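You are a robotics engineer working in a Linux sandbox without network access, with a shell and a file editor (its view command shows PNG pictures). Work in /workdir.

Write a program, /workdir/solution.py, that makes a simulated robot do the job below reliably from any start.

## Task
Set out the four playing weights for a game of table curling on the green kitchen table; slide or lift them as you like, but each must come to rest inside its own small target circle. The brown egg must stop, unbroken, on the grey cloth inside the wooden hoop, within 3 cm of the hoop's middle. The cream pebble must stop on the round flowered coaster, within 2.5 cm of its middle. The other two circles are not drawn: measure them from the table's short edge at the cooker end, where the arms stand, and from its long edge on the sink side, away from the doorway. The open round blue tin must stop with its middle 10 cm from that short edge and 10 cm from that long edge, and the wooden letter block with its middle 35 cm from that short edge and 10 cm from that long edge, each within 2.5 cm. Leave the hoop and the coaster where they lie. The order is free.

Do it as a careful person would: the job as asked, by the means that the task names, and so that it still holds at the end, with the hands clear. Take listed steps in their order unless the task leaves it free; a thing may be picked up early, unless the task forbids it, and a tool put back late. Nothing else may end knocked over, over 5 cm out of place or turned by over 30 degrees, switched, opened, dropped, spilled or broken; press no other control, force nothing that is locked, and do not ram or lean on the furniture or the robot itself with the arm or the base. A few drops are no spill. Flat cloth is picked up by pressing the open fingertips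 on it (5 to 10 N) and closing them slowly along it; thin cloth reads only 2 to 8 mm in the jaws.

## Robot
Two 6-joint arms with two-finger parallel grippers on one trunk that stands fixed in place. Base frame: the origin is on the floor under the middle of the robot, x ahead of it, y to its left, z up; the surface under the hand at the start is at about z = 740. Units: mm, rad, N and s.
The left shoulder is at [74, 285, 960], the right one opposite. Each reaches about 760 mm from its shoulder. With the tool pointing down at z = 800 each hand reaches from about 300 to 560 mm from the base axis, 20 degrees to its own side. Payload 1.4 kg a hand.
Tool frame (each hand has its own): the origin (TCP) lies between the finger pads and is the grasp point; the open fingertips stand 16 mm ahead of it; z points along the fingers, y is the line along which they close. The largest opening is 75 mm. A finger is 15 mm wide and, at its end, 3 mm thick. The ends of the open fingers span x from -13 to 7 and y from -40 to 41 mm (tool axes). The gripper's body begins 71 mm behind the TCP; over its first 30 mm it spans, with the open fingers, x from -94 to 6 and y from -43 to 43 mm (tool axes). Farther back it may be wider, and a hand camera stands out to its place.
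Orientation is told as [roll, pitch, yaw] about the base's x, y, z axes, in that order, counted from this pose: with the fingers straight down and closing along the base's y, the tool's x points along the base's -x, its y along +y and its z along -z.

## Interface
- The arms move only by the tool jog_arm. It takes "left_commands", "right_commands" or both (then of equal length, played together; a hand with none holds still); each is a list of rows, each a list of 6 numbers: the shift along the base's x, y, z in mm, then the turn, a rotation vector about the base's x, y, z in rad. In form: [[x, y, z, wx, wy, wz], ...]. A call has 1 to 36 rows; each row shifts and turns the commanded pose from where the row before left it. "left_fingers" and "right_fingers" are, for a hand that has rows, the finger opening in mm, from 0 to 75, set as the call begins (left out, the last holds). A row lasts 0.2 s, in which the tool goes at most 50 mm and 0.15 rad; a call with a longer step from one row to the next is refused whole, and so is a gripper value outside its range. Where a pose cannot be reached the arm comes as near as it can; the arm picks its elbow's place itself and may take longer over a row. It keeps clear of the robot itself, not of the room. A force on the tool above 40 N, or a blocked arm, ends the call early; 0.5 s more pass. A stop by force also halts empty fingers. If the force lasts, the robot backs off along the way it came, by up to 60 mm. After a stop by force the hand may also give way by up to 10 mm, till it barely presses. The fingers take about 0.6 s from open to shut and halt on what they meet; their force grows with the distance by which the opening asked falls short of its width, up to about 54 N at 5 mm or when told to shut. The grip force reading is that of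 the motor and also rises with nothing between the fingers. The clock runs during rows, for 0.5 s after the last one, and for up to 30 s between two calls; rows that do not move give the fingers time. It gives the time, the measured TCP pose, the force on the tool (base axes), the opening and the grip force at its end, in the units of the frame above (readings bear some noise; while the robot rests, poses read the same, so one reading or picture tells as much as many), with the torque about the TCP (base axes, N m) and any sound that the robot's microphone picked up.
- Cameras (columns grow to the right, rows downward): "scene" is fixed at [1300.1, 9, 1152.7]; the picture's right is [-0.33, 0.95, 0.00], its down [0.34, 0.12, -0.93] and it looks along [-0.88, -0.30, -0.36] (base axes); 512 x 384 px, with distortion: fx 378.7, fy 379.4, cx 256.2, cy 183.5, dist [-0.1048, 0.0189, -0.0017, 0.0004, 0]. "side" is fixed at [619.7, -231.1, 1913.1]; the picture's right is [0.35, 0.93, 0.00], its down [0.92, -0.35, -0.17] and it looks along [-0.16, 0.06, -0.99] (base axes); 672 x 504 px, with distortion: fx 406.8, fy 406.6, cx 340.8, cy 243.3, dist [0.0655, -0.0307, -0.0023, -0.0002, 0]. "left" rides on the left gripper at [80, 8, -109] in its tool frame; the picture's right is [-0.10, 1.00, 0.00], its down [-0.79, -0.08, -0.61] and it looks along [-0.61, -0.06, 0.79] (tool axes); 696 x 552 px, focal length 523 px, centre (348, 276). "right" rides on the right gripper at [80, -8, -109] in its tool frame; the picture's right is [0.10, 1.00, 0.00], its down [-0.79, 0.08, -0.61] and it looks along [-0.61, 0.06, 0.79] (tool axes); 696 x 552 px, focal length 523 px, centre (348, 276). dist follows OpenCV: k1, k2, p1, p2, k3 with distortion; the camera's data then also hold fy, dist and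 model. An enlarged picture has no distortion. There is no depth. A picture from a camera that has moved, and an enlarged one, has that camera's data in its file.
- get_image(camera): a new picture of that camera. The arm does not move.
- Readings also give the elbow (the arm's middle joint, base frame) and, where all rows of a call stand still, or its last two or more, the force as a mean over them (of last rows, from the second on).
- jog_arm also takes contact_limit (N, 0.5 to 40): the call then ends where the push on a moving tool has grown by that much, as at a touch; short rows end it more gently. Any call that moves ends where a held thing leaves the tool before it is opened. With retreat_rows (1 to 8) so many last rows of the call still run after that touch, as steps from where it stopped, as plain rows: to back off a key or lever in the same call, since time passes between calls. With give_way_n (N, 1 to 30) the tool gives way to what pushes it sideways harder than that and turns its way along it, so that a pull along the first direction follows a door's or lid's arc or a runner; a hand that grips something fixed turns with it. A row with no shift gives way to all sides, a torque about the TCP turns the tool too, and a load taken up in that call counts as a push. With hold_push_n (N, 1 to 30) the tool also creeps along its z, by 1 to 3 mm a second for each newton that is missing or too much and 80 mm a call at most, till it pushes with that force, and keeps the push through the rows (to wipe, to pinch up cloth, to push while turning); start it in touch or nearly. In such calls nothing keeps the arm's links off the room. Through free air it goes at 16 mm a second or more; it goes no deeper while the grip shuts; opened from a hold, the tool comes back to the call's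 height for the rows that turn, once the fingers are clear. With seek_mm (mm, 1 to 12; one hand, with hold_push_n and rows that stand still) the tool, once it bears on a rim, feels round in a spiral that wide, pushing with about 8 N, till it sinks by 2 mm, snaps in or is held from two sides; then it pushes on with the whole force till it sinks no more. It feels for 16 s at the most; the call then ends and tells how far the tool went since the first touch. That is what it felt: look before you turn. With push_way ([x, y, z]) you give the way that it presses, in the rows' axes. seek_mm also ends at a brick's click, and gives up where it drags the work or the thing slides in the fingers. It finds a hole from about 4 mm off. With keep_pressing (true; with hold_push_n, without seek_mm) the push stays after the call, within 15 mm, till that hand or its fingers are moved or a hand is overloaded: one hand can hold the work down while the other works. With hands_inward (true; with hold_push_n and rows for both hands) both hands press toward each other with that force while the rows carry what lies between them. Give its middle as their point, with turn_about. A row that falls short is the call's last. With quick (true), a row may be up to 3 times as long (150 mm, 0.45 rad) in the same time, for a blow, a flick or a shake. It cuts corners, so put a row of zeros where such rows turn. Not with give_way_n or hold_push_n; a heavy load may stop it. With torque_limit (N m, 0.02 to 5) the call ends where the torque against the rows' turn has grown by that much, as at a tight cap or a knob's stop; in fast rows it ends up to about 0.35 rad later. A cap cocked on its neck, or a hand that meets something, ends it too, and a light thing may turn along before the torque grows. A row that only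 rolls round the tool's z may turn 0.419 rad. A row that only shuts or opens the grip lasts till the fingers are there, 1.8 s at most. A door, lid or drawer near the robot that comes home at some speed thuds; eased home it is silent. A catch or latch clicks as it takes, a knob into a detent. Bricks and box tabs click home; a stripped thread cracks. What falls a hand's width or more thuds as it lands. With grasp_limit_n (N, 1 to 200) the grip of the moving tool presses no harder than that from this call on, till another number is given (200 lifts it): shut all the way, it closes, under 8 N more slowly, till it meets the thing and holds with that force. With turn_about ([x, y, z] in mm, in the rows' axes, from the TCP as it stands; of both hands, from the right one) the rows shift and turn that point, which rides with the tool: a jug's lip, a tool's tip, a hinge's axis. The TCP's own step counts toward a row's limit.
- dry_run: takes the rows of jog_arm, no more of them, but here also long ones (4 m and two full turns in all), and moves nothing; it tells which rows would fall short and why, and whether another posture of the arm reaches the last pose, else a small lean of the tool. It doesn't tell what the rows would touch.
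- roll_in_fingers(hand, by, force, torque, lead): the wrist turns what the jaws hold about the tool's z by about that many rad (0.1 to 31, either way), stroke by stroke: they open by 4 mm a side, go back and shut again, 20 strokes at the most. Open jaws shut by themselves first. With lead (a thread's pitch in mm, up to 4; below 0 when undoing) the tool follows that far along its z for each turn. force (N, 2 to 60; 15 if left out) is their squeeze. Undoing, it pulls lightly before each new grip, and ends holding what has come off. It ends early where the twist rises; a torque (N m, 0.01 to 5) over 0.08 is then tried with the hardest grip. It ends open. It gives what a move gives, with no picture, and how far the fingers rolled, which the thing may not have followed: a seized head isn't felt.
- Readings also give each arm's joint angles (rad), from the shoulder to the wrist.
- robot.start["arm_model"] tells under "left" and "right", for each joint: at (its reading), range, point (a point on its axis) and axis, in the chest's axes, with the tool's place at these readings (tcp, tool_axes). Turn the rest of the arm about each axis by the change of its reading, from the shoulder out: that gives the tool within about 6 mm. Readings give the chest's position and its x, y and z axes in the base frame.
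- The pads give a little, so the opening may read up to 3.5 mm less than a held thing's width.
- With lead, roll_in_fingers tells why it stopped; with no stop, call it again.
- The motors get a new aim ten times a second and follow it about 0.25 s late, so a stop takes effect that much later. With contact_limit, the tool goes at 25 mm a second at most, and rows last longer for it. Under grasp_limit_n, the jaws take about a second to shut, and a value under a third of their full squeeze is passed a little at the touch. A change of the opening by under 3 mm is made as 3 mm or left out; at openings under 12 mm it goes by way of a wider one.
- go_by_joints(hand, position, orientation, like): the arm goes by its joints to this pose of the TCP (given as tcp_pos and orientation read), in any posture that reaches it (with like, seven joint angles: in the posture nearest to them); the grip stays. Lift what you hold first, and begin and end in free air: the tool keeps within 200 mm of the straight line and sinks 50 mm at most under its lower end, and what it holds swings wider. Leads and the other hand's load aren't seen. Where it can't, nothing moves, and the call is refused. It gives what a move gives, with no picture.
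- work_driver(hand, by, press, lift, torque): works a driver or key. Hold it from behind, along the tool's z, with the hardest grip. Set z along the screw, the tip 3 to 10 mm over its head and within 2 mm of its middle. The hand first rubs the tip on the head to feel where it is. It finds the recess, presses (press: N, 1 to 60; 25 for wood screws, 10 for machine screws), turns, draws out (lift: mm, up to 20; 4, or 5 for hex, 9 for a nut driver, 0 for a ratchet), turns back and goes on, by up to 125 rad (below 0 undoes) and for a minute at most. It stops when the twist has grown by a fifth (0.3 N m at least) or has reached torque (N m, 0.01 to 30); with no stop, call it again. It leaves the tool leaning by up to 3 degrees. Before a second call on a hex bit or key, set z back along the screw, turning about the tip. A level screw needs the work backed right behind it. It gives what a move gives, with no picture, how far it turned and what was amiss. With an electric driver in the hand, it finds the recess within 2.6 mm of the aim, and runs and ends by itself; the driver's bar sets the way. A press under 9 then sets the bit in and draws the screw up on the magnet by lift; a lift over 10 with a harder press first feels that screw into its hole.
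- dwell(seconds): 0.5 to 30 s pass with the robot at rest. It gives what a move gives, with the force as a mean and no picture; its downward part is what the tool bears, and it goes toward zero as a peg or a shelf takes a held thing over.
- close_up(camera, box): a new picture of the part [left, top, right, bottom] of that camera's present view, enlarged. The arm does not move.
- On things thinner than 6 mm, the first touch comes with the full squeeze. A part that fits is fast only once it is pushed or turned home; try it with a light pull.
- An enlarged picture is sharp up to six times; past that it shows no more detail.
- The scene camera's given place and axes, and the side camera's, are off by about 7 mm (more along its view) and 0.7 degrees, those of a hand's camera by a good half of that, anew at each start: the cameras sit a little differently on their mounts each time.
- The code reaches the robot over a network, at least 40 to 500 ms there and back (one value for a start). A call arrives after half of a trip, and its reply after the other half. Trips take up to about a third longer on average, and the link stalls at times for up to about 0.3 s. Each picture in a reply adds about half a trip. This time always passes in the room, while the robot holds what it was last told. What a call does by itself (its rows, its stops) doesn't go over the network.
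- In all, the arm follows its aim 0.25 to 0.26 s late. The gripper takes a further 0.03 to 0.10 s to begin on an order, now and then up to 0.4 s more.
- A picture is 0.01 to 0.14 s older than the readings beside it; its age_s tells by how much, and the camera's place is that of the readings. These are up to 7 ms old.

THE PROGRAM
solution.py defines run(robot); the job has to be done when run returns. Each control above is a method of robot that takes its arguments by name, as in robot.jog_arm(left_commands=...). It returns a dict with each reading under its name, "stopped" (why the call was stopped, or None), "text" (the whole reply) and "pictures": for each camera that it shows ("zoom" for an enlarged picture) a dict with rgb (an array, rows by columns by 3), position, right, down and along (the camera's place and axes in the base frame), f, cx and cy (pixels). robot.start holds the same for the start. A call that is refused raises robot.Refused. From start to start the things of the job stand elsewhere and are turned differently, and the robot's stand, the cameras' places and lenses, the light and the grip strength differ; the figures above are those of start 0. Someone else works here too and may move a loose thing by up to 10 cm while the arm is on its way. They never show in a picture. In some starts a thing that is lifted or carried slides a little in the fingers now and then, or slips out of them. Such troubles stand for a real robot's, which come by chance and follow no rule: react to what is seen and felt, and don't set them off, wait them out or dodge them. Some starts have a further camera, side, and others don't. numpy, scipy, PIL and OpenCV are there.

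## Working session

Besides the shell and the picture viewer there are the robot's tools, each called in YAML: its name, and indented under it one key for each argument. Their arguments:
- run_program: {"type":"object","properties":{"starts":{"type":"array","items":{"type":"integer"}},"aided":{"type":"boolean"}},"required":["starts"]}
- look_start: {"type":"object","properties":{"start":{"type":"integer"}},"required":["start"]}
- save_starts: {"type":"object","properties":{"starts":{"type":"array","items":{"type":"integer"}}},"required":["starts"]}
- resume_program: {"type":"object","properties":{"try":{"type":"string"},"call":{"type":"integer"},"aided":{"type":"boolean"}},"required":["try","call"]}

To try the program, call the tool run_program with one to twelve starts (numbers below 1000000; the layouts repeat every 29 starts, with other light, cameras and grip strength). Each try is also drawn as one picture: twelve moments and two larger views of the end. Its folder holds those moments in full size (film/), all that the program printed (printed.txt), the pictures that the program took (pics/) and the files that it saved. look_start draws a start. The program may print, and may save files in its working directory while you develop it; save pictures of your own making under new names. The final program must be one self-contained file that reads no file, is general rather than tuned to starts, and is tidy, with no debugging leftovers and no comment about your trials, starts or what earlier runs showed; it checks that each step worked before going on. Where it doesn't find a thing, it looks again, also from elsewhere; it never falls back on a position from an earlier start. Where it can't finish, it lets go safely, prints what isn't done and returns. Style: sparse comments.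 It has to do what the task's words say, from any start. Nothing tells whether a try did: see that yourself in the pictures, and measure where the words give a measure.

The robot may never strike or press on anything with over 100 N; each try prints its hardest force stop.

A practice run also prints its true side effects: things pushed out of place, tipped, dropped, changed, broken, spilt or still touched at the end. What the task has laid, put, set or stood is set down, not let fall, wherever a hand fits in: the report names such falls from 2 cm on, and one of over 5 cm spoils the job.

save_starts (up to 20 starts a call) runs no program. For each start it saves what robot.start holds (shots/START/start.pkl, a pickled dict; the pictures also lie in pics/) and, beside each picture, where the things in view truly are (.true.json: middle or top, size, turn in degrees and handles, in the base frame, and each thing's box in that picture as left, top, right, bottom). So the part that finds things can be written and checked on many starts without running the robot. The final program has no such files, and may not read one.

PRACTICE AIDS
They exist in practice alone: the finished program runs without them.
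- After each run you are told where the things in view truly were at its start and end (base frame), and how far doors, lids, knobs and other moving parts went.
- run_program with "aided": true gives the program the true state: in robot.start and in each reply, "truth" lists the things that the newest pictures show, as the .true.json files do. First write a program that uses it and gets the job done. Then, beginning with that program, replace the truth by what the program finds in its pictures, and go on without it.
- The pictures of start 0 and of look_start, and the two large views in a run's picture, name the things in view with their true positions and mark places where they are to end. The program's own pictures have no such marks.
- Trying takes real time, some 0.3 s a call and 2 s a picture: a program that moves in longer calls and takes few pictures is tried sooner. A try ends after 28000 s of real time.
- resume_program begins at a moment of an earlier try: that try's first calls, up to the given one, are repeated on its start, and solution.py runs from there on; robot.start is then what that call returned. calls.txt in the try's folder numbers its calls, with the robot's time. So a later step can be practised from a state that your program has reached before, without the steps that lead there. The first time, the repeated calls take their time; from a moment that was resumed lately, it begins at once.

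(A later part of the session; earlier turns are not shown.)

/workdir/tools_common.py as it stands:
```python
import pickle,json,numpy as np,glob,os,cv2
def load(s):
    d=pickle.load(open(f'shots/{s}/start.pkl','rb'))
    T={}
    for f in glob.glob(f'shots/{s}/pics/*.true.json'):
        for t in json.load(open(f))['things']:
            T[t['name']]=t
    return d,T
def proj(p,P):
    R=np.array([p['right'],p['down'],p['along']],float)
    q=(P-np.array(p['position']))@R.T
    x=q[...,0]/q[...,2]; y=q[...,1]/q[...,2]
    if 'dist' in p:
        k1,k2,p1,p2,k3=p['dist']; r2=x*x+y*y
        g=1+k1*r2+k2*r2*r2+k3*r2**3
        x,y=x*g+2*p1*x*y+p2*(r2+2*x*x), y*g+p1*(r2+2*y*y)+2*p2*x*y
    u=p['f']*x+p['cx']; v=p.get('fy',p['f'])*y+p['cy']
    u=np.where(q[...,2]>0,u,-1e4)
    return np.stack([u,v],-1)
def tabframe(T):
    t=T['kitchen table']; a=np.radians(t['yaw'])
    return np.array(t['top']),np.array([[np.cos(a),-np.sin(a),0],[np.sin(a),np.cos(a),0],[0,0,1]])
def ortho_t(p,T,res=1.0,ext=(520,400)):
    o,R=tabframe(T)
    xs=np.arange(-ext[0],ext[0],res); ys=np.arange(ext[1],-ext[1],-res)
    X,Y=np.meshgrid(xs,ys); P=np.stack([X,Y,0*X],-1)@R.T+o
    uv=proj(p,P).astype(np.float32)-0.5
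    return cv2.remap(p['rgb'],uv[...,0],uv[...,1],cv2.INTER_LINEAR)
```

View /workdir/runs/004_start8/pics/000_side.png

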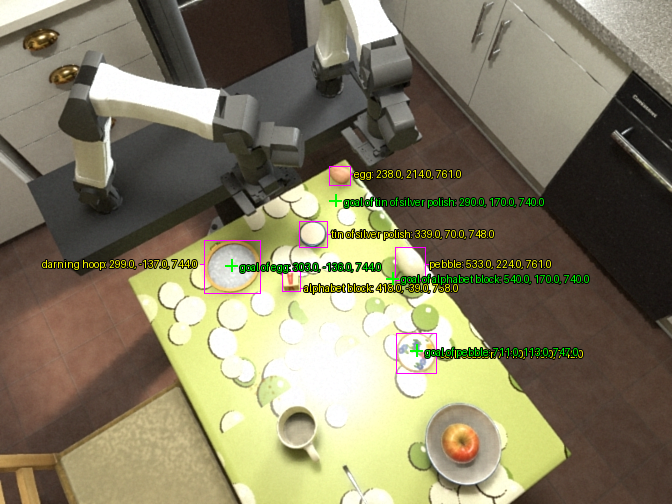

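View /workdir/runs/005_start21/pics/000_side.png

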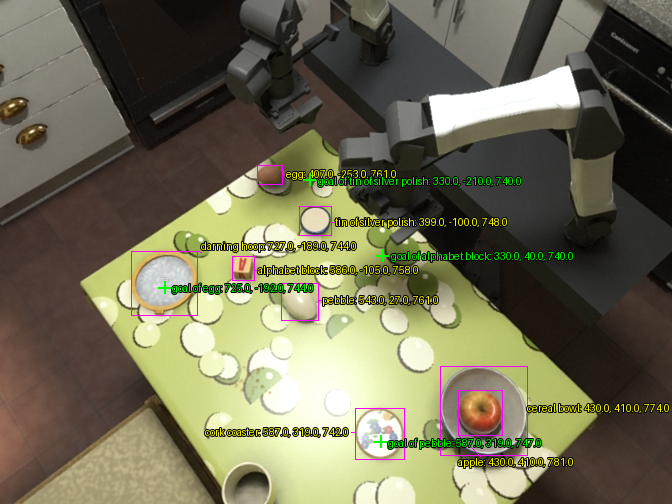

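```bash
cd /workdir; cat > kin.py <<'E'
import numpy as np
from scipy.spatial.transform import Rotation as Rot
DOWN=np.diag([-1.,1.,-1.])
def rot(v): return Rot.from_rotvec(v).as_matrix()
def tool_R(rpy): return Rot.from_euler('xyz',rpy).as_matrix()@DOWN
def pose(r,h): return np.array(r[h+'_tcp_pos'],float),tool_R(r[h+'_orientation'])
def aim(az,tilt,roll=0.):
    return rot([0,0,az])@rot([0,-tilt,0])@rot([0,0,roll])@DOWN
def fk(m,q):
    R=np.eye(3);t=np.zeros(3);pts=[];axs=[]
    for i in range(7):
        a=np.array(m['axis'][i],float);p=np.array(m['point'][i],float)
        pts.append(R@p+t+[0,0,960]);axs.append(R@a)
        Ri=rot(a*(q[i]-m['at'][i])); t=t+R@(p-Ri@p); R=R@Ri
    return R@np.array(m['tcp'])+t+[0,0,960],R@np.array(m['tool_axes']).T,np.array(pts),np.array(axs)
E
cat > solution.py <<'E'
import numpy as np, pickle
from scipy.spatial.transform import Rotation as Rot
DOWN=np.diag([-1.,1.,-1.])
def rot(v): return Rot.from_rotvec(v).as_matrix()
def tool_R(rpy): return Rot.from_euler('xyz',rpy).as_matrix()@DOWN
def pose(r,h): return np.array(r[h+'_tcp_pos'],float),tool_R(r[h+'_orientation'])
def aim(az,tilt,roll=0.):
    return rot([0,0,az])@rot([0,-tilt,0])@rot([0,0,roll])@DOWN
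def run(robot):
    log=[('start',robot.start)]
    cmd={h:pose(robot.start,h) for h in ('left','right')}
    def go(h,p,R,f=None):
        p0,R0=cmd[h]; d=np.array(p,float)-p0; w=Rot.from_matrix(R@R0.T).as_rotvec()
        n=int(max(np.linalg.norm(d)/35,np.linalg.norm(w)/0.12))+1
        kw={h+'_commands':[list(d/n)+list(w/n)]*n+[[0]*6]*2}
        if f is not None: kw[h+'_fingers']=f
        r=robot.jog_arm(**kw); cmd[h]=(np.array(p,float),R)
        q,Q=pose(r,h)
        print(h,np.round(p),'err',np.round(q-p,1),np.round(np.degrees(Rot.from_matrix(Q@R.T).as_rotvec()),1),r['stopped'],r[h+'_ft_force'],list(r['pictures']),r['time'])
        return r
    def snap(h):
        r=robot.get_image(camera=h); log.append((h,r)); return r
    rad=np.radians
    r=go('left',[200,520,1000],aim(rad(55),0)); print(r['text'])
    go('right',[200,-520,1000],aim(rad(-55),0))
    r=snap('side'); print(r['text']); print(r.keys())
    snap('scene')
    for cam,W,H in (('side',672,504),('scene',512,384)):
        for i in range(2):
            for j in range(2):
                if cam=='side': b=[130+i*250,80+j*190,130+i*250+280,80+j*190+210]
                else: b=[30+i*200,10+j*130,30+i*200+220,10+j*130+165]
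                r=robot.close_up(camera=cam,box=b); log.append((cam+'zoom',r))
    print(r['text'],{k:v for k,v in r['pictures']['zoom'].items() if k!='rgb'},r['pictures']['zoom']['rgb'].shape)
    for h,s in (('left',1),('right',-1)):
        b=np.array([60,300.*s])
        for x,y,z,t,ro in [(300,100,1050,0,0),(400,50,950,0,0),(400,50,850,0,0),(400,50,850,0,60),(400,50,850,0,-60),(300,0,850,0,0),(500,50,850,15,0),(600,50,850,35,0),(650,100,850,50,0),(500,50,1000,20,0),(400,-100,850,20,0),(400,50,850,0,0),(400,50,950,-20,0)]:
            y=y*s if h=='left' else -y-50
            az=np.arctan2(y-b[1],x-b[0])
            go(h,[x,y,z],aim(az,rad(t),rad(ro)))
            snap(h)
        go(h,[400,50*s,950],aim(az,0),0); snap(h)
        r=robot.close_up(camera='scene',box=[200,20,440,200]); log.append(('scenezoom',r))
        go(h,[400,50*s,950],aim(az,0),75); snap(h)
        r=robot.close_up(camera='scene',box=[200,20,440,200]); log.append(('scenezoom',r))
        go(h,[200,520*s,1000],aim(rad(55*s),0))
    pickle.dump(log,open('log.pkl','wb'))
E
```

```text
(no output)
```

run_program:
  starts: [1]
  aided: true

```text
start 1: the program ran to its end; ended at 84 s after 78 calls; force stops 0; side effects: none; picture: runs/006_start1/film.png
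truly, at the start (base frame, mm): egg middle [353.0, 163.0, 761.0], turned -61.0 degrees; darning hoop middle [296.0, -146.0, 744.0], turned -28.0 degrees; pebble middle [517.0, 59.0, 761.0], turned 0.0 degrees; cork coaster middle [655.0, 72.0, 742.0], turned -154.0 degrees; tin of silver polish middle [479.0, 164.0, 748.0], turned 70.0 degrees; kitchen table top [625.0, -100.0, 740.0], turned 0.0 degrees; alphabet block middle [392.0, 80.0, 758.0], turned 134.0 degrees
truly, at the end (base frame, mm): egg middle [353.0, 163.0, 761.0], turned -61.0 degrees; darning hoop middle [296.0, -146.0, 744.0], turned -28.0 degrees; pebble middle [517.0, 59.0, 761.0], turned 0.0 degrees; cork coaster middle [655.0, 72.0, 742.0], turned -154.0 degrees; tin of silver polish middle [479.0, 164.0, 748.0], turned 70.0 degrees; kitchen table top [625.0, -100.0, 740.0], turned 0.0 degrees; alphabet block middle [392.0, 80.0, 758.0], turned 134.0 degrees
850] err [-27.6 111.  -12.1] [-5.5  2.6 23.8] None [-5.3, 0.1, 0.4] [] 26.3
left [600  50 850] err [-31.6 109.4 -12.2] [-12.8   5.7  19.8] None [-4.7, 0.6, 0.3] [] 28.0
left [650 100 850] err [-28.3 108.7  -9.4] [-17.9   5.2  15.9] None [-3.4, 0.2, 1.4] [] 29.7
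left [ 500   50 1000] err [-25.9 109.5 -22.7] [-7.6  4.9 23.4] None [0.5, 0.4, -2.0] [] 32.1
left [ 400 -100  850] err [-22.1 108.3  -8.2] [-6.3  5.9 23.1] None [0.9, 0.0, 1.2] [] 34.6
left [400  50 850] err [-26.2 110.  -14.4] [-0.5 -0.5 24.9] None [-4.9, 2.0, 0.2] [] 36.6
left [400  50 950] err [-26.6 110.5 -32.8] [ 3.4 -7.9 23.9] None [-9.5, 4.0, -2.1] [] 37.9
left [400  50 950] err [-26.6 109.3 -35.3] [-2.2 -2.6 24.9] None [4.5, -3.0, 1.1] [] 39.5
left [400  50 950] err [-27.  109.9 -35.7] [-2.4 -2.2 25. ] None [3.0, -1.5, -0.3] [] 41.3
left [ 200  520 1000] err [-26.2 108.4 -33.3] [ 3.  -3.  24.3] None [-1.9, -6.1, -1.7] [] 45.4
right [ 300 -150 1050] err [ -29.5 -102.5  -16.4] [  0.2  -0.2 -24.3] None [-3.1, -0.8, -2.4] [] 48.0
right [ 400 -100  950] err [ -33.1 -104.1  -15. ] [  0.1   0.  -24.4] None [-3.7, -2.5, -1.7] [] 50.0
right [ 400 -100  850] err [ -26.2 -102.9  -14. ] [  0.5  -0.7 -24.7] None [-0.7, 0.3, 0.5] [] 51.7
right [ 400 -100  850] err [ -29.2 -105.8  -19. ] [  0.1   0.4 -25.1] None [4.0, 0.3, -1.0] [] 54.6
right [ 400 -100  850] err [ -30.6 -101.7  -19.3] [ -0.5   0.2 -24.1] None [3.5, 0.7, -0.8] [] 59.2
right [300 -50 850] err [ -28.4 -103.8  -17.8] [ -0.1  -0.1 -24.8] None [3.4, 0.6, -0.3] [] 62.7
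right [ 500 -100  850] err [ -32.1 -101.8  -16. ] [  5.2   2.4 -23.4] None [-5.2, 0.0, 0.6] [] 65.0
right [ 600 -100  850] err [ -31.2 -101.1  -13.5] [ 12.6   4.7 -20. ] None [-5.5, -0.1, 0.4] [] 66.6
right [ 650 -150  850] err [ -27.9 -102.4   -9.1] [ 17.8   4.  -15.9] None [-2.0, 0.7, 2.1] [] 68.2
right [ 500 -100 1000] err [ -27.4 -106.9  -23.2] [  7.6   4.  -23.5] None [-1.4, -0.5, -2.5] [] 70.7
right [400  50 850] err [ -24.3 -105.5  -11.2] [  6.5   5.4 -22.7] None [0.6, -0.3, 0.6] [] 73.2
right [ 400 -100  850] err [ -30.  -101.2  -16.3] [  0.4  -0.5 -24.6] None [-3.6, -0.6, -0.5] [] 75.2
right [ 400 -100  950] err [ -31.5 -104.9  -26.7] [ -5.4  -5.9 -23.3] None [-3.7, -1.8, -1.0] [] 76.5
right [400 -50 950] err [ -28.7 -104.9  -28.8] [  1.   -1.5 -24.4] None [3.5, -0.2, 0.7] [] 78.1
right [400 -50 950] err [ -29.3 -104.8  -29.1] [  1.   -1.2 -24.4] None [2.7, 1.6, 1.6] [] 79.9
right [ 200 -520 1000] err [-31.2 -99.9 -25.8] [ -1.8  -1.5 -24.1] None [-1.1, 5.6, -2.6] [] 84.0
```

```bash
cd /workdir; ls runs/006_start1 runs/006_start1/pics | head -30; head -120 runs/006_start1/printed.txt | cut -c1-400; head -8 runs/006_start1/calls.txt | cut -c1-300
```

```text
runs/006_start1:
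calls.txt
film
film.png
log.pkl
pics
printed.txt
solution.py

runs/006_start1/pics:
000_left.json
000_left.png
000_right.json
000_right.png
000_scene.json
000_scene.png
000_side.json
000_side.png
004_side.json
004_side.png
005_scene.json
005_scene.png
006_zoom.json
006_zoom.png
007_zoom.json
007_zoom.png
008_zoom.json
008_zoom.png
009_zoom.json
009_zoom.png
left [ 200  520 1000] err [-0.5 -1.8  0.8] [ 0.3  0.1 -0.1] None [-1.5, -4.1, -2.8] [] 3.2
time: 3.2
left_tcp_pos: [199.5, 518.2, 1000.8]
left_orientation: [0.004, -0.004, 0.959]
left_ft_force: [-1.5, -4.1, -2.8]
left_mean force: [-2.32, -4.03, -3.0]
left_ft_torque: [-0.04, -0.01, 0.07]
left_grip_width: 74.9
left_gripper_force: 0.0
left_joint angles: [-0.995, 0.117, 0.0, 1.62, 1.403, 1.574, -0.035]
left_elbow: [87.9, 341.7, 1222.0]
right_tcp_pos: [260.6, -71.0, 1007.4]
right_orientation: [-0.005, 0.014, 0.005]
right_ft_force: [-0.2, 0.0, 0.3]
right_mean force: [-0.15, -0.34, -0.27]
right_ft_torque: [0.0, 0.0, -0.01]
right_grip_width: 74.9
right_gripper_force: 0.0
right_joint angles: [0.75, 0.262, 0.0, 1.421, 1.473, 1.566, 0.745]
right_elbow: [125.0, -240.1, 1215.1]
left joints allow a turn about the tool's z of: [2.094, -2.094]
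chest position: [0.1, -0.1, 960.1]
chest axes: [[1.0, 0.0, 0.0], [0.0, 1.0, 0.0], [0.0, 0.0, 1.0]]
right [ 200 -520 1000] err [0.  0.5 1.2] [-0.2  0.3 -0. ] None [-1.3, 4.0, -2.1] [] 6.8
taken
dict_keys(['stopped', 'text', 'taken', 'truth', 'pictures'])
2.25 times; it has an f, cx and cy of its own {'position': array([1004.5,  799.4, 1122.3]), 'right': array([-0.8831,  0.4692,  0.    ]), 'down': array([ 0.1579,  0.2973, -0.9416]), 'along': array([-0.4418, -0.8316, -0.3366]), 'f': 897.0, 'cx': 59.7, 'cy': 100.1, 'age_s': 0.091} (384, 512, 3)
left [ 300  100 1050] err [-25.2 112.2 -16. ] [-0.7 -0.4 25.1] None [-3.0, 3.0, -2.3] [] 10.4
left [400  50 950] err [-29.7 111.7 -15.2] [-0.3  0.  24.4] None [-4.0, 2.5, -2.0] [] 12.5
left [400  50 850] err [-23.6 108.9  -8. ] [-0.9 -0.8 24.9] None [0.4, -0.2, 0.5] [] 14.1
left [400  50 850] err [-27.7 109.4 -17.2] [ 0.5  0.5 24.4] None [3.9, -2.7, -0.6] [] 17.0
left [400  50 850] err [-26.2 110.7 -17.3] [ 0.2  0.5 25.5] None [4.0, -2.6, -1.0] [] 21.6
left [300   0 850] err [-28.2 111.3 -15.7] [ 0.3  0.4 24.8] None [3.3, -2.5, -0.8] [] 24.1
left [500  50 850] err [-27.6 111.  -12.1] [-5.5  2.6 23.8] None [-5.3, 0.1, 0.4] [] 26.3
left [600  50 850] err [-31.6 109.4 -12.2] [-12.8   5.7  19.8] None [-4.7, 0.6, 0.3] [] 28.0
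left [650 100 850] err [-28.3 108.7  -9.4] [-17.9   5.2  15.9] None [-3.4, 0.2, 1.4] [] 29.7
left [ 500   50 1000] err [-25.9 109.5 -22.7] [-7.6  4.9 23.4] None [0.5, 0.4, -2.0] [] 32.1
left [ 400 -100  850] err [-22.1 108.3  -8.2] [-6.3  5.9 23.1] None [0.9, 0.0, 1.2] [] 34.6
left [400  50 850] err [-26.2 110.  -14.4] [-0.5 -0.5 24.9] None [-4.9, 2.0, 0.2] [] 36.6
left [400  50 950] err [-26.6 110.5 -32.8] [ 3.4 -7.9 23.9] None [-9.5, 4.0, -2.1] [] 37.9
left [400  50 950] err [-26.6 109.3 -35.3] [-2.2 -2.6 24.9] None [4.5, -3.0, 1.1] [] 39.5
left [400  50 950] err [-27.  109.9 -35.7] [-2.4 -2.2 25. ] None [3.0, -1.5, -0.3] [] 41.3
left [ 200  520 1000] err [-26.2 108.4 -33.3] [ 3.  -3.  24.3] None [-1.9, -6.1, -1.7] [] 45.4
right [ 300 -150 1050] err [ -29.5 -102.5  -16.4] [  0.2  -0.2 -24.3] None [-3.1, -0.8, -2.4] [] 48.0
right [ 400 -100  950] err [ -33.1 -104.1  -15. ] [  0.1   0.  -24.4] None [-3.7, -2.5, -1.7] [] 50.0
right [ 400 -100  850] err [ -26.2 -102.9  -14. ] [  0.5  -0.7 -24.7] None [-0.7, 0.3, 0.5] [] 51.7
right [ 400 -100  850] err [ -29.2 -105.8  -19. ] [  0.1   0.4 -25.1] None [4.0, 0.3, -1.0] [] 54.6
right [ 400 -100  850] err [ -30.6 -101.7  -19.3] [ -0.5   0.2 -24.1] None [3.5, 0.7, -0.8] [] 59.2
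right [300 -50 850] err [ -28.4 -103.8  -17.8] [ -0.1  -0.1 -24.8] None [3.4, 0.6, -0.3] [] 62.7
right [ 500 -100  850] err [ -32.1 -101.8  -16. ] [  5.2   2.4 -23.4] None [-5.2, 0.0, 0.6] [] 65.0
right [ 600 -100  850] err [ -31.2 -101.1  -13.5] [ 12.6   4.7 -20. ] None [-5.5, -0.1, 0.4] [] 66.6
right [ 650 -150  850] err [ -27.9 -102.4   -9.1] [ 17.8   4.  -15.9] None [-2.0, 0.7, 2.1] [] 68.2
right [ 500 -100 1000] err [ -27.4 -106.9  -23.2] [  7.6   4.  -23.5] None [-1.4, -0.5, -2.5] [] 70.7
right [400  50 850] err [ -24.3 -105.5  -11.2] [  6.5   5.4 -22.7] None [0.6, -0.3, 0.6] [] 73.2
right [ 400 -100  850] err [ -30.  -101.2  -16.3] [  0.4  -0.5 -24.6] None [-3.6, -0.6, -0.5] [] 75.2
right [ 400 -100  950] err [ -31.5 -104.9  -26.7] [ -5.4  -5.9 -23.3] None [-3.7, -1.8, -1.0] [] 76.5
right [400 -50 950] err [ -28.7 -104.9  -28.8] [  1.   -1.5 -24.4] None [3.5, -0.2, 0.7] [] 78.1
right [400 -50 950] err [ -29.3 -104.8  -29.1] [  1.   -1.2 -24.4] None [2.7, 1.6, 1.6] [] 79.9
right [ 200 -520 1000] err [-31.2 -99.9 -25.8] [ -1.8  -1.5 -24.1] None [-1.1, 5.6, -2.6] [] 84.0
1 3.2 s jog_arm
2 6.8 s jog_arm
3 6.8 s get_image
4 6.9 s get_image
5 7.0 s close_up
6 7.1 s close_up
7 7.2 s close_up
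8 7.2 s close_up
```

View /workdir/runs/006_start1/film.png

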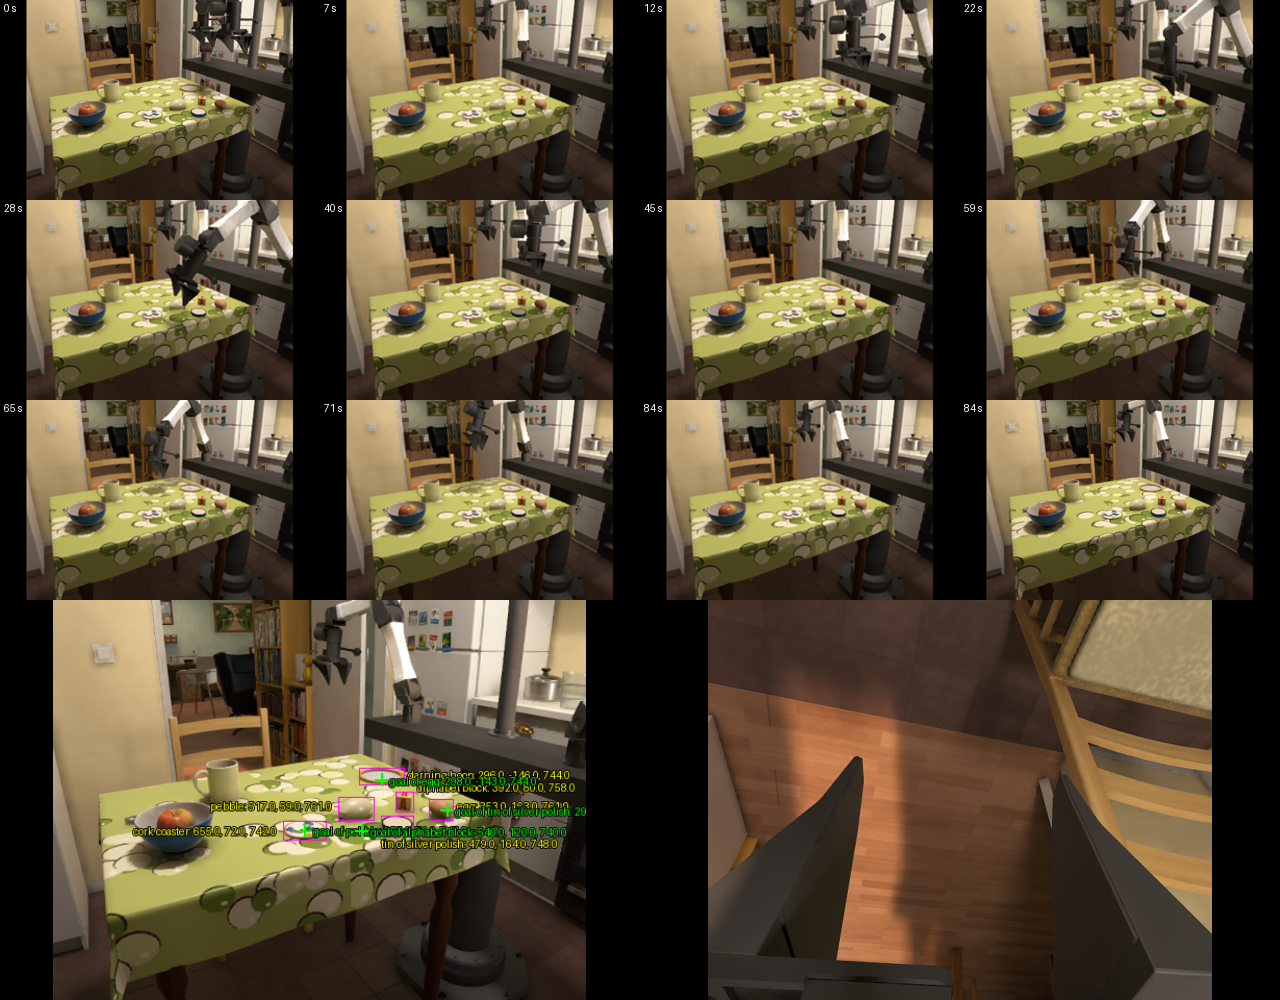

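```bash
cd /workdir; python3 -c "
import pickle,cv2,numpy as np
L=pickle.load(open('runs/006_start1/log.pkl','rb'))
Z=[r['pictures']['zoom']['rgb'] for k,r in L if k=='scenezoom']
print(len(Z),[z.shape for z in Z])
Z=[cv2.resize(z,(512,384)) for z in Z]
cv2.imwrite('pics/a.png',np.vstack([np.hstack(Z[:4]),np.hstack(Z[4:8])])[...,::-1])
print([k for k,r in L]); print(L[12][1].keys())
"; cat runs/006_start1/calls.txt | sed -n 12,22p
```

```text
8 [(384, 512, 3), (384, 512, 3), (384, 512, 3), (384, 512, 3), (384, 512, 3), (384, 512, 3), (384, 512, 3), (384, 512, 3)]
['start', 'side', 'scene', 'sidezoom', 'sidezoom', 'sidezoom', 'sidezoom', 'scenezoom', 'scenezoom', 'scenezoom', 'scenezoom', 'left', 'left', 'left', 'left', 'left', 'left', 'left', 'left', 'left', 'left', 'left', 'left', 'left', 'left', 'scenezoom', 'left', 'scenezoom', 'right', 'right', 'right', 'right', 'right', 'right', 'right', 'right', 'right', 'right', 'right', 'right', 'right', 'right', 'scenezoom', 'right', 'scenezoom']
dict_keys(['stopped', 'text', 'taken', 'truth', 'pictures'])
12 7.6 s close_up
13 10.4 s jog_arm
14 10.5 s get_image
15 12.5 s jog_arm
16 12.5 s get_image
17 14.1 s jog_arm
18 14.2 s get_image
19 17.0 s jog_arm
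20 17.0 s get_image
21 21.6 s jog_arm
22 21.7 s get_image
```

View /workdir/pics/a.png

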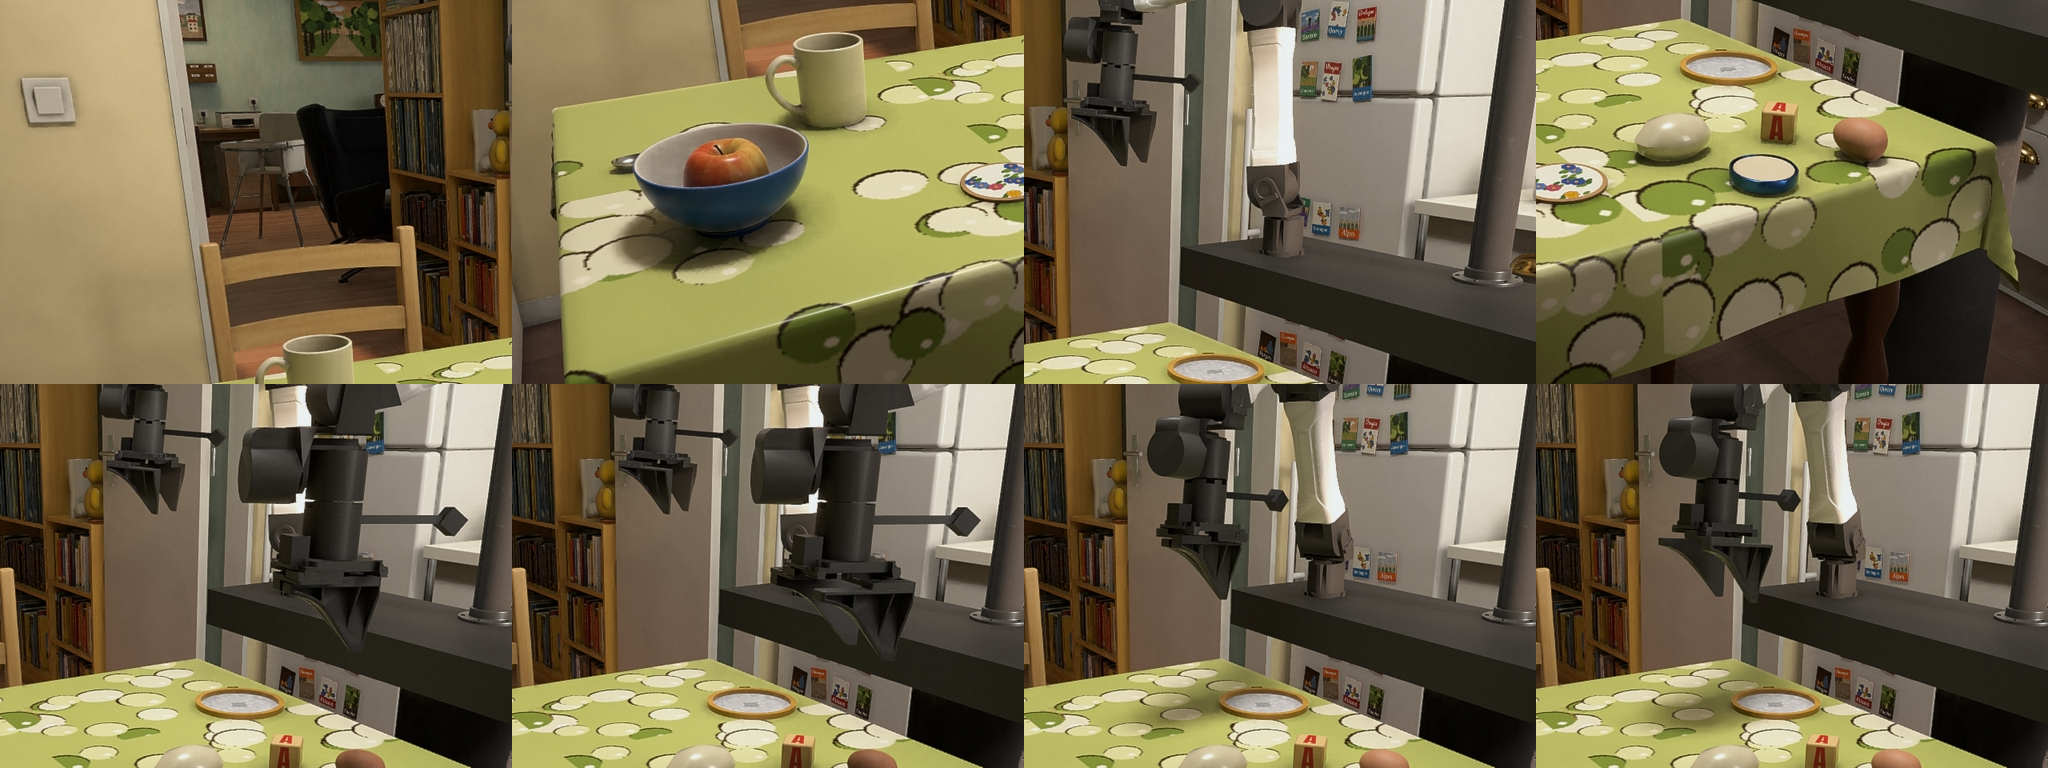

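```bash
cd /workdir; cat > vis0.py <<'E'
import numpy as np, cv2
from scipy.spatial.transform import Rotation as Rot
from scipy.optimize import least_squares
def rot(v): return Rot.from_rotvec(v).as_matrix()
class V:
    def __init__(s,p,hand=None):
        s.K=np.array([[p['f'],0,p['cx']-.5],[0,p.get('fy',p['f']),p['cy']-.5],[0,0,1.]])
        s.rgb=p['rgb']; s.mask=np.ones(s.rgb.shape[:2],np.uint8)
        if 'dist' in p:
            s.rgb=cv2.undistort(s.rgb,s.K,np.array(p['dist'])); s.mask=cv2.undistort(s.mask*255,s.K,np.array(p['dist']))//255
        R=np.array([p['right'],p['down'],p['along']],float); s.R=Rot.from_matrix(R).as_matrix(); s.c=np.array(p['position'],float)
        s.R0,s.c0=s.R.copy(),s.c.copy()
        if hand:
            g=cv2.GaussianBlur(s.rgb.max(2),(0,0),2)
            dark=cv2.morphologyEx((g<95).astype(np.uint8),cv2.MORPH_OPEN,np.ones((15,15),np.uint8))
            s.mask=1-cv2.dilate(dark,np.ones((25,25),np.uint8)); s.mask[440:]=0
    def proj(s,P):
        q=(P-s.c)@s.R.T@s.K.T; return q[...,:2]/q[...,2:]
    def ground(s,uv,z=740.):
        d=np.concatenate([uv,np.ones(uv.shape[:-1]+(1,))],-1)@np.linalg.inv(s.K).T@s.R
        return s.c+d*((z-s.c[2])/d[...,2:])
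    def ortho(s,A,size,img=None):
        H=s.K@s.R@(A-np.outer(s.c,[0,0,1]))
        f=cv2.WARP_INVERSE_MAP
        im=cv2.warpPerspective(s.rgb if img is None else img,H,size,flags=f|cv2.INTER_LINEAR)
        m=cv2.warpPerspective(s.mask,H,size,flags=f|cv2.INTER_NEAREST)
        yy,xx=np.mgrid[:size[1],:size[0]]; m[(H[2,0]*xx+H[2,1]*yy+H[2,2])<=0]=0
        return im,m
def feat(im,m,s=8):
    g=np.log(im.astype(np.float32)+20); g=g[...,2]*0.6+g[...,1]*0.4
    m=m.astype(np.float32)
    lo=cv2.GaussianBlur(g*m,(0,0),s)/(cv2.GaussianBlur(m,(0,0),s)+1e-6)
    hi=cv2.GaussianBlur(g*m,(0,0),1)/(cv2.GaussianBlur(m,(0,0),1)+1e-6)
    return np.clip(hi-lo,-.3,.3)*m
def match(F,m,G,mg,half,srch,step):
    a,b=[],[]
    Gp=cv2.copyMakeBorder(G,srch,srch,srch,srch,cv2.BORDER_CONSTANT)
    for y in range(half,F.shape[0]-half,step):
        for x in range(half,F.shape[1]-half,step):
            sl=np.s_[y-half:y+half+1,x-half:x+half+1]
            if (m[sl]*mg[sl]).mean()<.75 or F[sl].std()<.04: continue
            c=cv2.matchTemplate(Gp[y-half:y+half+1+2*srch,x-half:x+half+1+2*srch],F[sl],cv2.TM_CCOEFF_NORMED)
            _,mx,_,(i,j)=cv2.minMaxLoc(c)
            if mx<.5 or min(i,j)==0 or max(i,j)==2*srch: continue
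            di=.5*(c[j,i-1]-c[j,i+1])/(c[j,i-1]-2*mx+c[j,i+1]-1e-9); dj=.5*(c[j-1,i]-c[j+1,i])/(c[j-1,i]-2*mx+c[j+1,i]-1e-9)
            a.append((x,y)); b.append((x+i-srch+di,y+j-srch+dj))
    return np.array(a,float).reshape(-1,2),np.array(b,float).reshape(-1,2)
def register(v,G,mg,A,res,sp=30,sr=.1):
    size=G.shape[::-1]; n=0;rms=0
    for half,srch,step,thr in ((36,50,20,6),(26,12,14,2.5),(20,5,12,1.5),(20,4,12,1.5)):
        half,srch,step=[max(2,int(k/res)) for k in (half,srch,step)]
        im,m=v.ortho(A,size); m=m*mg; F=feat(im,m,8/res)
        a,b=match(F,m,G,mg,half,srch,step)
        if len(a)<8: return 0,0
        H,inl=cv2.findHomography(a,b,cv2.RANSAC,thr/res)
        if H is None: return 0,0
        inl=inl[:,0]>0; a,b=a[inl],b[inl]
        Pa=np.c_[a,np.ones(len(a))]@A.T; Pb=np.c_[b,np.ones(len(a))]@A.T; uv=v.proj(Pa)
        def f(x):
            v.R=v.R0@rot(x[3:]).T; v.c=v.c0+x[:3]
            return np.r_[(v.ground(uv)-Pb)[:,:2].ravel(),x[:3]/sp,x[3:]/sr]
        o=least_squares(f,np.zeros(6),loss='soft_l1',f_scale=.7,x_scale=[1,1,1,.003,.003,.003]); r=f(o.x)[:-6]
        n=len(a); rms=np.sqrt((r**2).mean())
    return n,rms
E
cat > mkmap.py <<'E'
from vis0 import *; from tools_common import *
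L=pickle.load(open('runs/006_start1/log.pkl','rb')); d,T=load(1)
def tA(T,res=1.):
    o,R=tabframe(T); return np.c_[R[:,0]*res,-R[:,1]*res,o+R@[-460,350,0]]
A=tA(T); size=(920,700)
acc=np.zeros((700,920,3));w=np.zeros((700,920))
for k,r in L:
    if k=='sidezoom':
        v=V(r['pictures']['zoom']); im,m=v.ortho(A,size); m=cv2.distanceTransform(m,cv2.DIST_L2,3).clip(0,40)
        acc+=im*m[...,None]; w+=m
M=(acc/(w[...,None]+1e-9)).astype(np.uint8); mg=(w>0).astype(np.uint8)
G=feat(M,mg)
C=np.array([[100,100],[800,100],[800,600],[100,600.]]); out=[]
for s in sorted(map(int,os.listdir('shots'))):
    d,T=load(s); v=V(d['pictures']['side']); A=tA(T)
    n,rms=register(v,G,mg,A,1.)
    if n<50: print(s,n); continue
    uv=v.proj(np.c_[C,np.ones(4)]@A.T); v.R,v.c=v.R0,v.c0
    P=v.ground(uv); out.append((P-A[:,2])@A[:,:2])
out=np.array(out); print(len(out),out.mean(0)-C,out.std(0))
H=cv2.getPerspectiveTransform(C.astype(np.float32),out.mean(0).astype(np.float32))
M2=cv2.warpPerspective(M,H,size); m2=cv2.warpPerspective(mg,H,size,flags=cv2.INTER_NEAREST)
np.savez('gtmap.npz',M=M2,m=m2)
cv2.imwrite('pics/a.png',M2[...,::-1])
E
time python3 mkmap.py
```

```text
60 [[ 6.81576474 -3.74596262]
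 [ 9.89803167 -1.17677951]
 [ 6.90813506  1.62135996]
 [ 5.05022585 -2.5472398 ]] [[7.84727866 5.65988892]
 [7.07821811 5.59949606]
 [6.77868914 5.62045121]
 [7.34460639 5.40955873]]
real	3m15.021s
user	3m34.647s
sys	0m0.412s
```

View /workdir/pics/a.png

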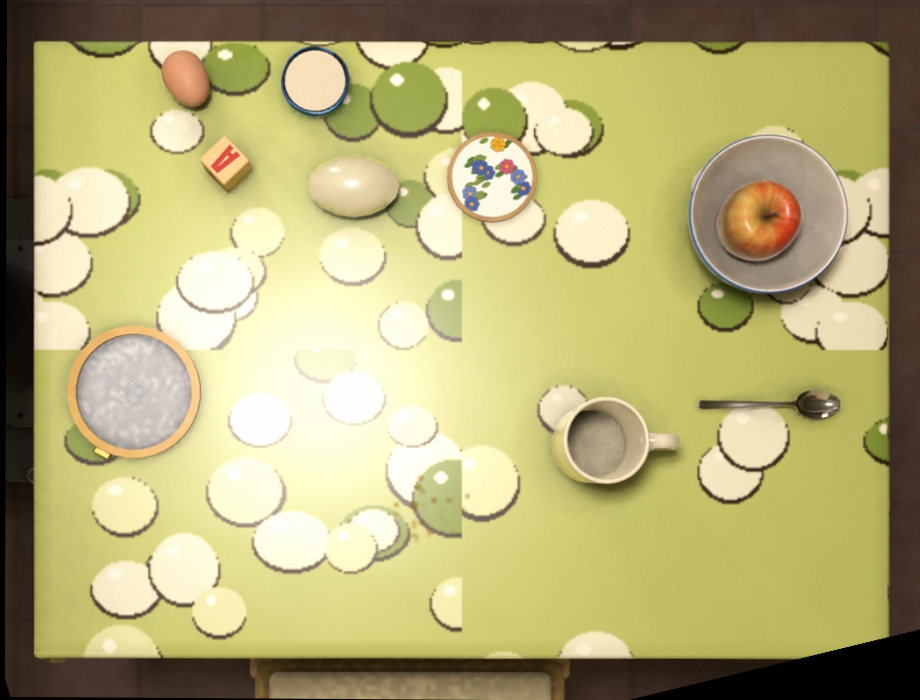

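```bash
cd /workdir; cat >> tools_common.py <<'E'
def tA(T,res=1.):
    o,R=tabframe(T); return np.c_[R[:,0]*res,-R[:,1]*res,o+R@[-461.5,349.5,0]]
E
cat > handerr.py <<'E'
from vis0 import *; from tools_common import *
import time
Z=np.load('gtmap.npz'); M,mg=Z['M'],Z['m'].copy(); mg[:45]=0; mg[654:]=0; mg[:,:38]=0; mg[:,885:]=0
G=feat(M,mg)
CAM={'left':([80,8,-109],[[-0.1025,0.9947,0],[-0.786,-0.081,-0.613],[-0.61,-0.063,0.79]]),'right':([80,-8,-109],None)}
def err(v,h):
    # tool frame from the camera's read pose
    s=1 if h=='left' else -1
    Rc=Rot.from_matrix(np.array([[-0.1025*s,0.9947,0],[-0.786,-0.081*s,-0.613],[-0.61,-0.063*s,0.79]])).as_matrix()
    Rt0=v.R0.T@Rc; Rt=v.R.T@Rc; o=np.array([80,8*s,-109])
    p0=v.c0-Rt0@o; p=v.c-Rt@o
    return p0,p-p0,np.degrees(Rot.from_matrix(Rt0.T@Rt).as_rotvec()),Rt0
if __name__=='__main__':
    L=pickle.load(open('runs/006_start1/log.pkl','rb')); d,T=load(1)
    np.set_printoptions(precision=1,suppress=True,linewidth=150)
    for k,r in L:
        if k in('left','right'):
            v=V(r['pictures'][k],k); n,rms=register(v,G,mg,tA(T),1.)
            p0,dp,w,Rt0=err(v,k)
            print(k,p0,'z',np.round(Rt0[:,2]*10),'n',n,round(rms,2),'dp',dp,'w_tool',w,'dcam',v.c-v.c0)
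    for s in range(0,16):
        d,T=load(s)
        for k in ('right',):
            v=V(d['pictures'][k],k); n,rms=register(v,G,mg,tA(T),1.)
            p0,dp,w,Rt0=err(v,k)
            print(s,k,p0,'n',n,round(rms,2),'dp',dp,'w_tool',w,'dcam',v.c-v.c0)
E
time python3 handerr.py
```

```text
left [ 274.1  212.1 1033.9] z [  0.  -0. -10.] n 482 0.32 dp [ 6.9  3.5 -6.1] w_tool [-1.7  1.2  2.4] dcam [ 9.4  2.9 -4.3]
left [369.7 161.6 934.5] z [ -0.  -0. -10.] n 252 0.29 dp [ 6.3  4.1 -5.8] w_tool [-1.9  1.2  2.4] dcam [ 8.9  3.2 -3.8]
left [375.9 158.6 841.8] z [  0.  -0. -10.] n 75 0.34 dp [ 6.5  4.8 -4.9] w_tool [-1.8  1.5  2.6] dcam [ 9.7  4.3 -2.5]
left [372.1 159.  832.8] z [ -0.   0. -10.] n 28 0.5 dp [ 1.1 -3.8  2.6] w_tool [-6.9 -3.4  2.1] dcam [  4.3 -15.   -2.1]
left [373.5 160.9 832.4] z [ -0.   0. -10.] n 55 0.38 dp [ 5.2  0.7 -6.1] w_tool [-0.2  2.2  2.4] dcam [ 9.4 -2.7 -3.2]
left [271.5 111.2 834.1] z [ -0.   0. -10.] n 104 0.37 dp [ 8.4  6.3 -6.5] w_tool [-2.   1.1  2.5] dcam [10.5  4.8 -4.7]
left [471.8 160.8 837.8] z [  2.  -1. -10.] n 218 0.31 dp [ 5.1  1.4 -6.9] w_tool [-1.8  1.5  2.7] dcam [ 7.7  1.7 -3.9]
left [568.1 159.2 837.4] z [ 5. -2. -8.] n 249 0.38 dp [ 6.  -0.6 -7.9] w_tool [-1.7  1.7  2.5] dcam [ 7.7  0.2 -4. ]
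left [621.7 208.4 840.3] z [ 7. -2. -6.] n 188 0.36 dp [ 7.5 -1.9 -8.6] w_tool [-1.6  1.6  2.1] dcam [ 8.  -0.7 -4.7]
left [473.9 159.5 977. ] z [ 3. -2. -9.] n 469 0.31 dp [ 6.1  2.8 -8.1] w_tool [-1.8  1.6  2.2] dcam [ 8.5  2.7 -4.9]
left [377.2   8.3 841.7] z [ 2. -3. -9.] n 415 0.27 dp [ 8.7  4.4 -8.1] w_tool [-2.3  1.4  2.5] dcam [10.3  3.  -5. ]
left [373.4 159.5 835.5] z [  0.  -0. -10.] n 63 0.29 dp [ 6.3  3.5 -4.9] w_tool [-1.8  1.5  2.8] dcam [ 9.5  3.4 -2.6]
left [372.9 160.2 917.4] z [ -2.   2. -10.] n 62 1.07 dp [  6.7  18.6 -13.5] w_tool [2.4 1.2 2.4] dcam [ 11.2  25.6 -12.2]
left [373.  159.  914.4] z [  0.  -0. -10.] n 234 0.21 dp [ 5.4  2.7 -6.6] w_tool [-1.9  1.3  2.7] dcam [ 8.1  2.2 -4.3]
left [372.6 159.6 914.2] z [  0.  -0. -10.] n 228 0.3 dp [ 5.5  2.6 -6.4] w_tool [-2.   1.4  2.7] dcam [ 8.3  2.  -4.1]
right [ 269.9 -252.2 1034.5] z [  0.   0. -10.] n 743 0.27 dp [-2.5  5.2 -5.9] w_tool [-0.6 -4.9  2.5] dcam [-12.    6.6 -13.2]
right [ 366.4 -204.1  935.6] z [ -0.   0. -10.] n 538 0.22 dp [-2.3  4.4 -5.8] w_tool [-0.9 -4.6  2.5] dcam [-11.2   5.5 -12.6]
right [ 373.1 -202.8  836.8] z [  0.   0. -10.] n 275 0.22 dp [-1.8  5.1 -5. ] w_tool [-1.  -4.6  2.3] dcam [-10.6   5.9 -12.1]
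right [ 370.3 -206.2  831.8] z [ -0.   0. -10.] n 166 0.23 dp [-2.   3.4 -5.1] w_tool [ 3.2 -3.6  2.6] dcam [-13.7   1.2 -10.2]
right [ 369.4 -201.1  831.5] z [ -0.  -0. -10.] n 235 0.22 dp [-0.2  5.1 -2.9] w_tool [-4.3 -1.7  2.3] dcam [-6.3  5.1 -6.2]
right [ 270.8 -153.8  832.9] z [  0.  -0. -10.] n 183 0.22 dp [-3.4  8.3 -6.1] w_tool [-1.1 -4.4  2.6] dcam [-12.    6.9 -12.8]
right [ 467.4 -201.7  834.3] z [  2.   1. -10.] n 393 0.26 dp [-1.5  3.6 -0.1] w_tool [-1.  -4.5  1.9] dcam [-8.2  5.4 -8.4]
right [ 568.1 -201.   836.8] z [ 5.  2. -8.] n 234 0.34 dp [-2.6  2.6  6.2] w_tool [-1.1 -4.2  1.4] dcam [-5.9  4.9 -3.2]
right [ 621.2 -252.   841. ] z [ 7.  2. -6.] n 15 0.53 dp [38.8 33.8 -4.3] w_tool [11.9 -4.3  1.5] dcam [39.9 60.1 -6.8]
right [ 471.5 -206.6  977.2] z [ 3.  1. -9.] n 517 0.29 dp [-1.5  2.6  0.9] w_tool [-0.9 -4.4  2. ] dcam [-7.5  5.1 -7.7]
right [375.1 -55.5 839.2] z [ 2.  3. -9.] n 377 0.39 dp [-3.4  8.   0.3] w_tool [-1.  -4.2  2. ] dcam [-9.3  8.  -8. ]
right [ 369.4 -201.   834.6] z [  0.   0. -10.] n 248 0.19 dp [-2.1  4.6 -5.1] w_tool [-1.1 -4.6  2.4] dcam [-10.8   5.3 -12. ]
right [ 368.2 -204.8  924.2] z [ -3.  -1. -10.] n 360 0.26 dp [ -4.    4.7 -11.9] w_tool [-1.4 -4.8  3. ] dcam [-15.    4.8 -16.5]
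right [ 370.7 -154.7  921.7] z [  0.   0. -10.] n 696 0.3 dp [-2.6  6.4 -5.3] w_tool [-1.4 -4.3  2.5] dcam [-10.8   6.7 -12.1]
right [ 370.1 -154.7  921.7] z [  0.   0. -10.] n 569 0.24 dp [-2.7  6.6 -5.5] w_tool [-1.3 -4.4  2.5] dcam [-11.    7.  -12.3]
0 right [ 343.  -269.2  940.6] n 258 0.24 dp [-4.9 -0.1  5. ] w_tool [-0.7  0.4 -4.1] dcam [-3.5 -7.   5.3]
1 right [ 260.   -70.8 1008.2] n 658 0.3 dp [-7.1 13.6 -6.7] w_tool [-3.  -3.2  2.4] dcam [-13.4  11.6 -11.7]
2 right [ 297.7 -148.6  975.5] n 540 0.24 dp [ 4.   1.2 -8.7] w_tool [ 3.  -2.2 -0.6] dcam [ -0.1   6.1 -11.5]
3 right [ 328.1 -217.7  994.1] n 525 0.24 dp [-2.7 -0.6  2.5] w_tool [1.4 2.5 4.7] dcam [1.9 8.5 6.1]
4 right [ 332.8 -263.3 1023.6] n 588 0.22 dp [ 3.3 -2.1 -3.5] w_tool [-0.  -2.1 -2.6] dcam [-0.2 -5.8 -6.5]
5 right [ 370.1 -137.9  940.5] n 308 0.22 dp [ 0.5 -8.7 -9.1] w_tool [-0.8  4.2  0.8] dcam [ 8.5 -9.3 -3.6]
6 right [ 352.1 -176.3  940.7] n 334 0.23 dp [ 7.8 -4.1 -8.2] w_tool [ 1.3 -1.  -2.6] dcam [ 6.3 -5.4 -9.3]
7 right [ 316.3 -104.7  941.2] n 419 0.2 dp [  8.2 -12.7  -5.5] w_tool [ 1.9  4.3 -2.7] dcam [ 17.  -12.6   0.6]
8 right [269.9 -25.  974.7] n 552 0.27 dp [-4.8 13.1  0.4] w_tool [-2.3 -4.5 -2.7] dcam [-12.5   4.7  -6.5]
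9 right [ 265.  -463.6  977.1] n 17 0.44 dp [-10.7   3.1  -0.7] w_tool [-2.2  1.6  3.5] dcam [-8.2  3.7  1.2]
10 right [ 305.1 -129.5  984.2] n 561 0.23 dp [ 0.1  3.6 -3.8] w_tool [-1.  -1.3  0.2] dcam [-2.4  2.  -5.8]
11 right [ 325.4 -220.8  974.2] n 438 0.24 dp [ 4.1 -4.5 -0.4] w_tool [ 1.1 -0.6 -1.6] dcam [ 3.1 -4.8 -1.1]
12 right [ 351.7 -170.6  940. ] n 392 0.22 dp [ 3.9  3.1 -0.9] w_tool [-0.6 -5.1  0.9] dcam [-5.8  3.4 -8.4]
13 right [259.4 -85.2 987.1] n 428 0.24 dp [-4.5  0.1  0.5] w_tool [-0.9  1.2 -2.2] dcam [-2.  -4.6  2. ]
14 right [ 345.5 -305.2  964.6] n 540 0.25 dp [ 1.9  3.7 -4.4] w_tool [-0.4 -1.   7.1] dcam [-0.4 13.  -5.9]
15 right [ 324.8 -222.   992.5] n 517 0.23 dp [ 2.9 -2.4 -2. ] w_tool [-0.3  1.  -1.5] dcam [ 5.  -5.1 -0.6]
real	0m38.850s
user	0m38.957s
sys	0m0.557s
```

```bash
cd /workdir; python3 -c "
import pickle,cv2,numpy as np
L=pickle.load(open('runs/006_start1/log.pkl','rb'))
Z=[r['pictures'][k]['rgb'] for k,r in L if k in('left','right')]
def g(z):
    z=(255*(z/255.)**0.6).astype(np.uint8).copy()
    for x in range(0,696,100): cv2.line(z,(x,0),(x,8),(255,0,255)); cv2.line(z,(x,543),(x,551),(255,0,255))
    for y in range(0,552,100): cv2.line(z,(0,y),(8,y),(255,0,255))
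    return z
cv2.imwrite('pics/a.png',np.vstack([np.hstack([g(Z[13]),g(Z[14])]),np.hstack([g(Z[28]),g(Z[29])])])[...,::-1])
"
```

```text
(no output)
```

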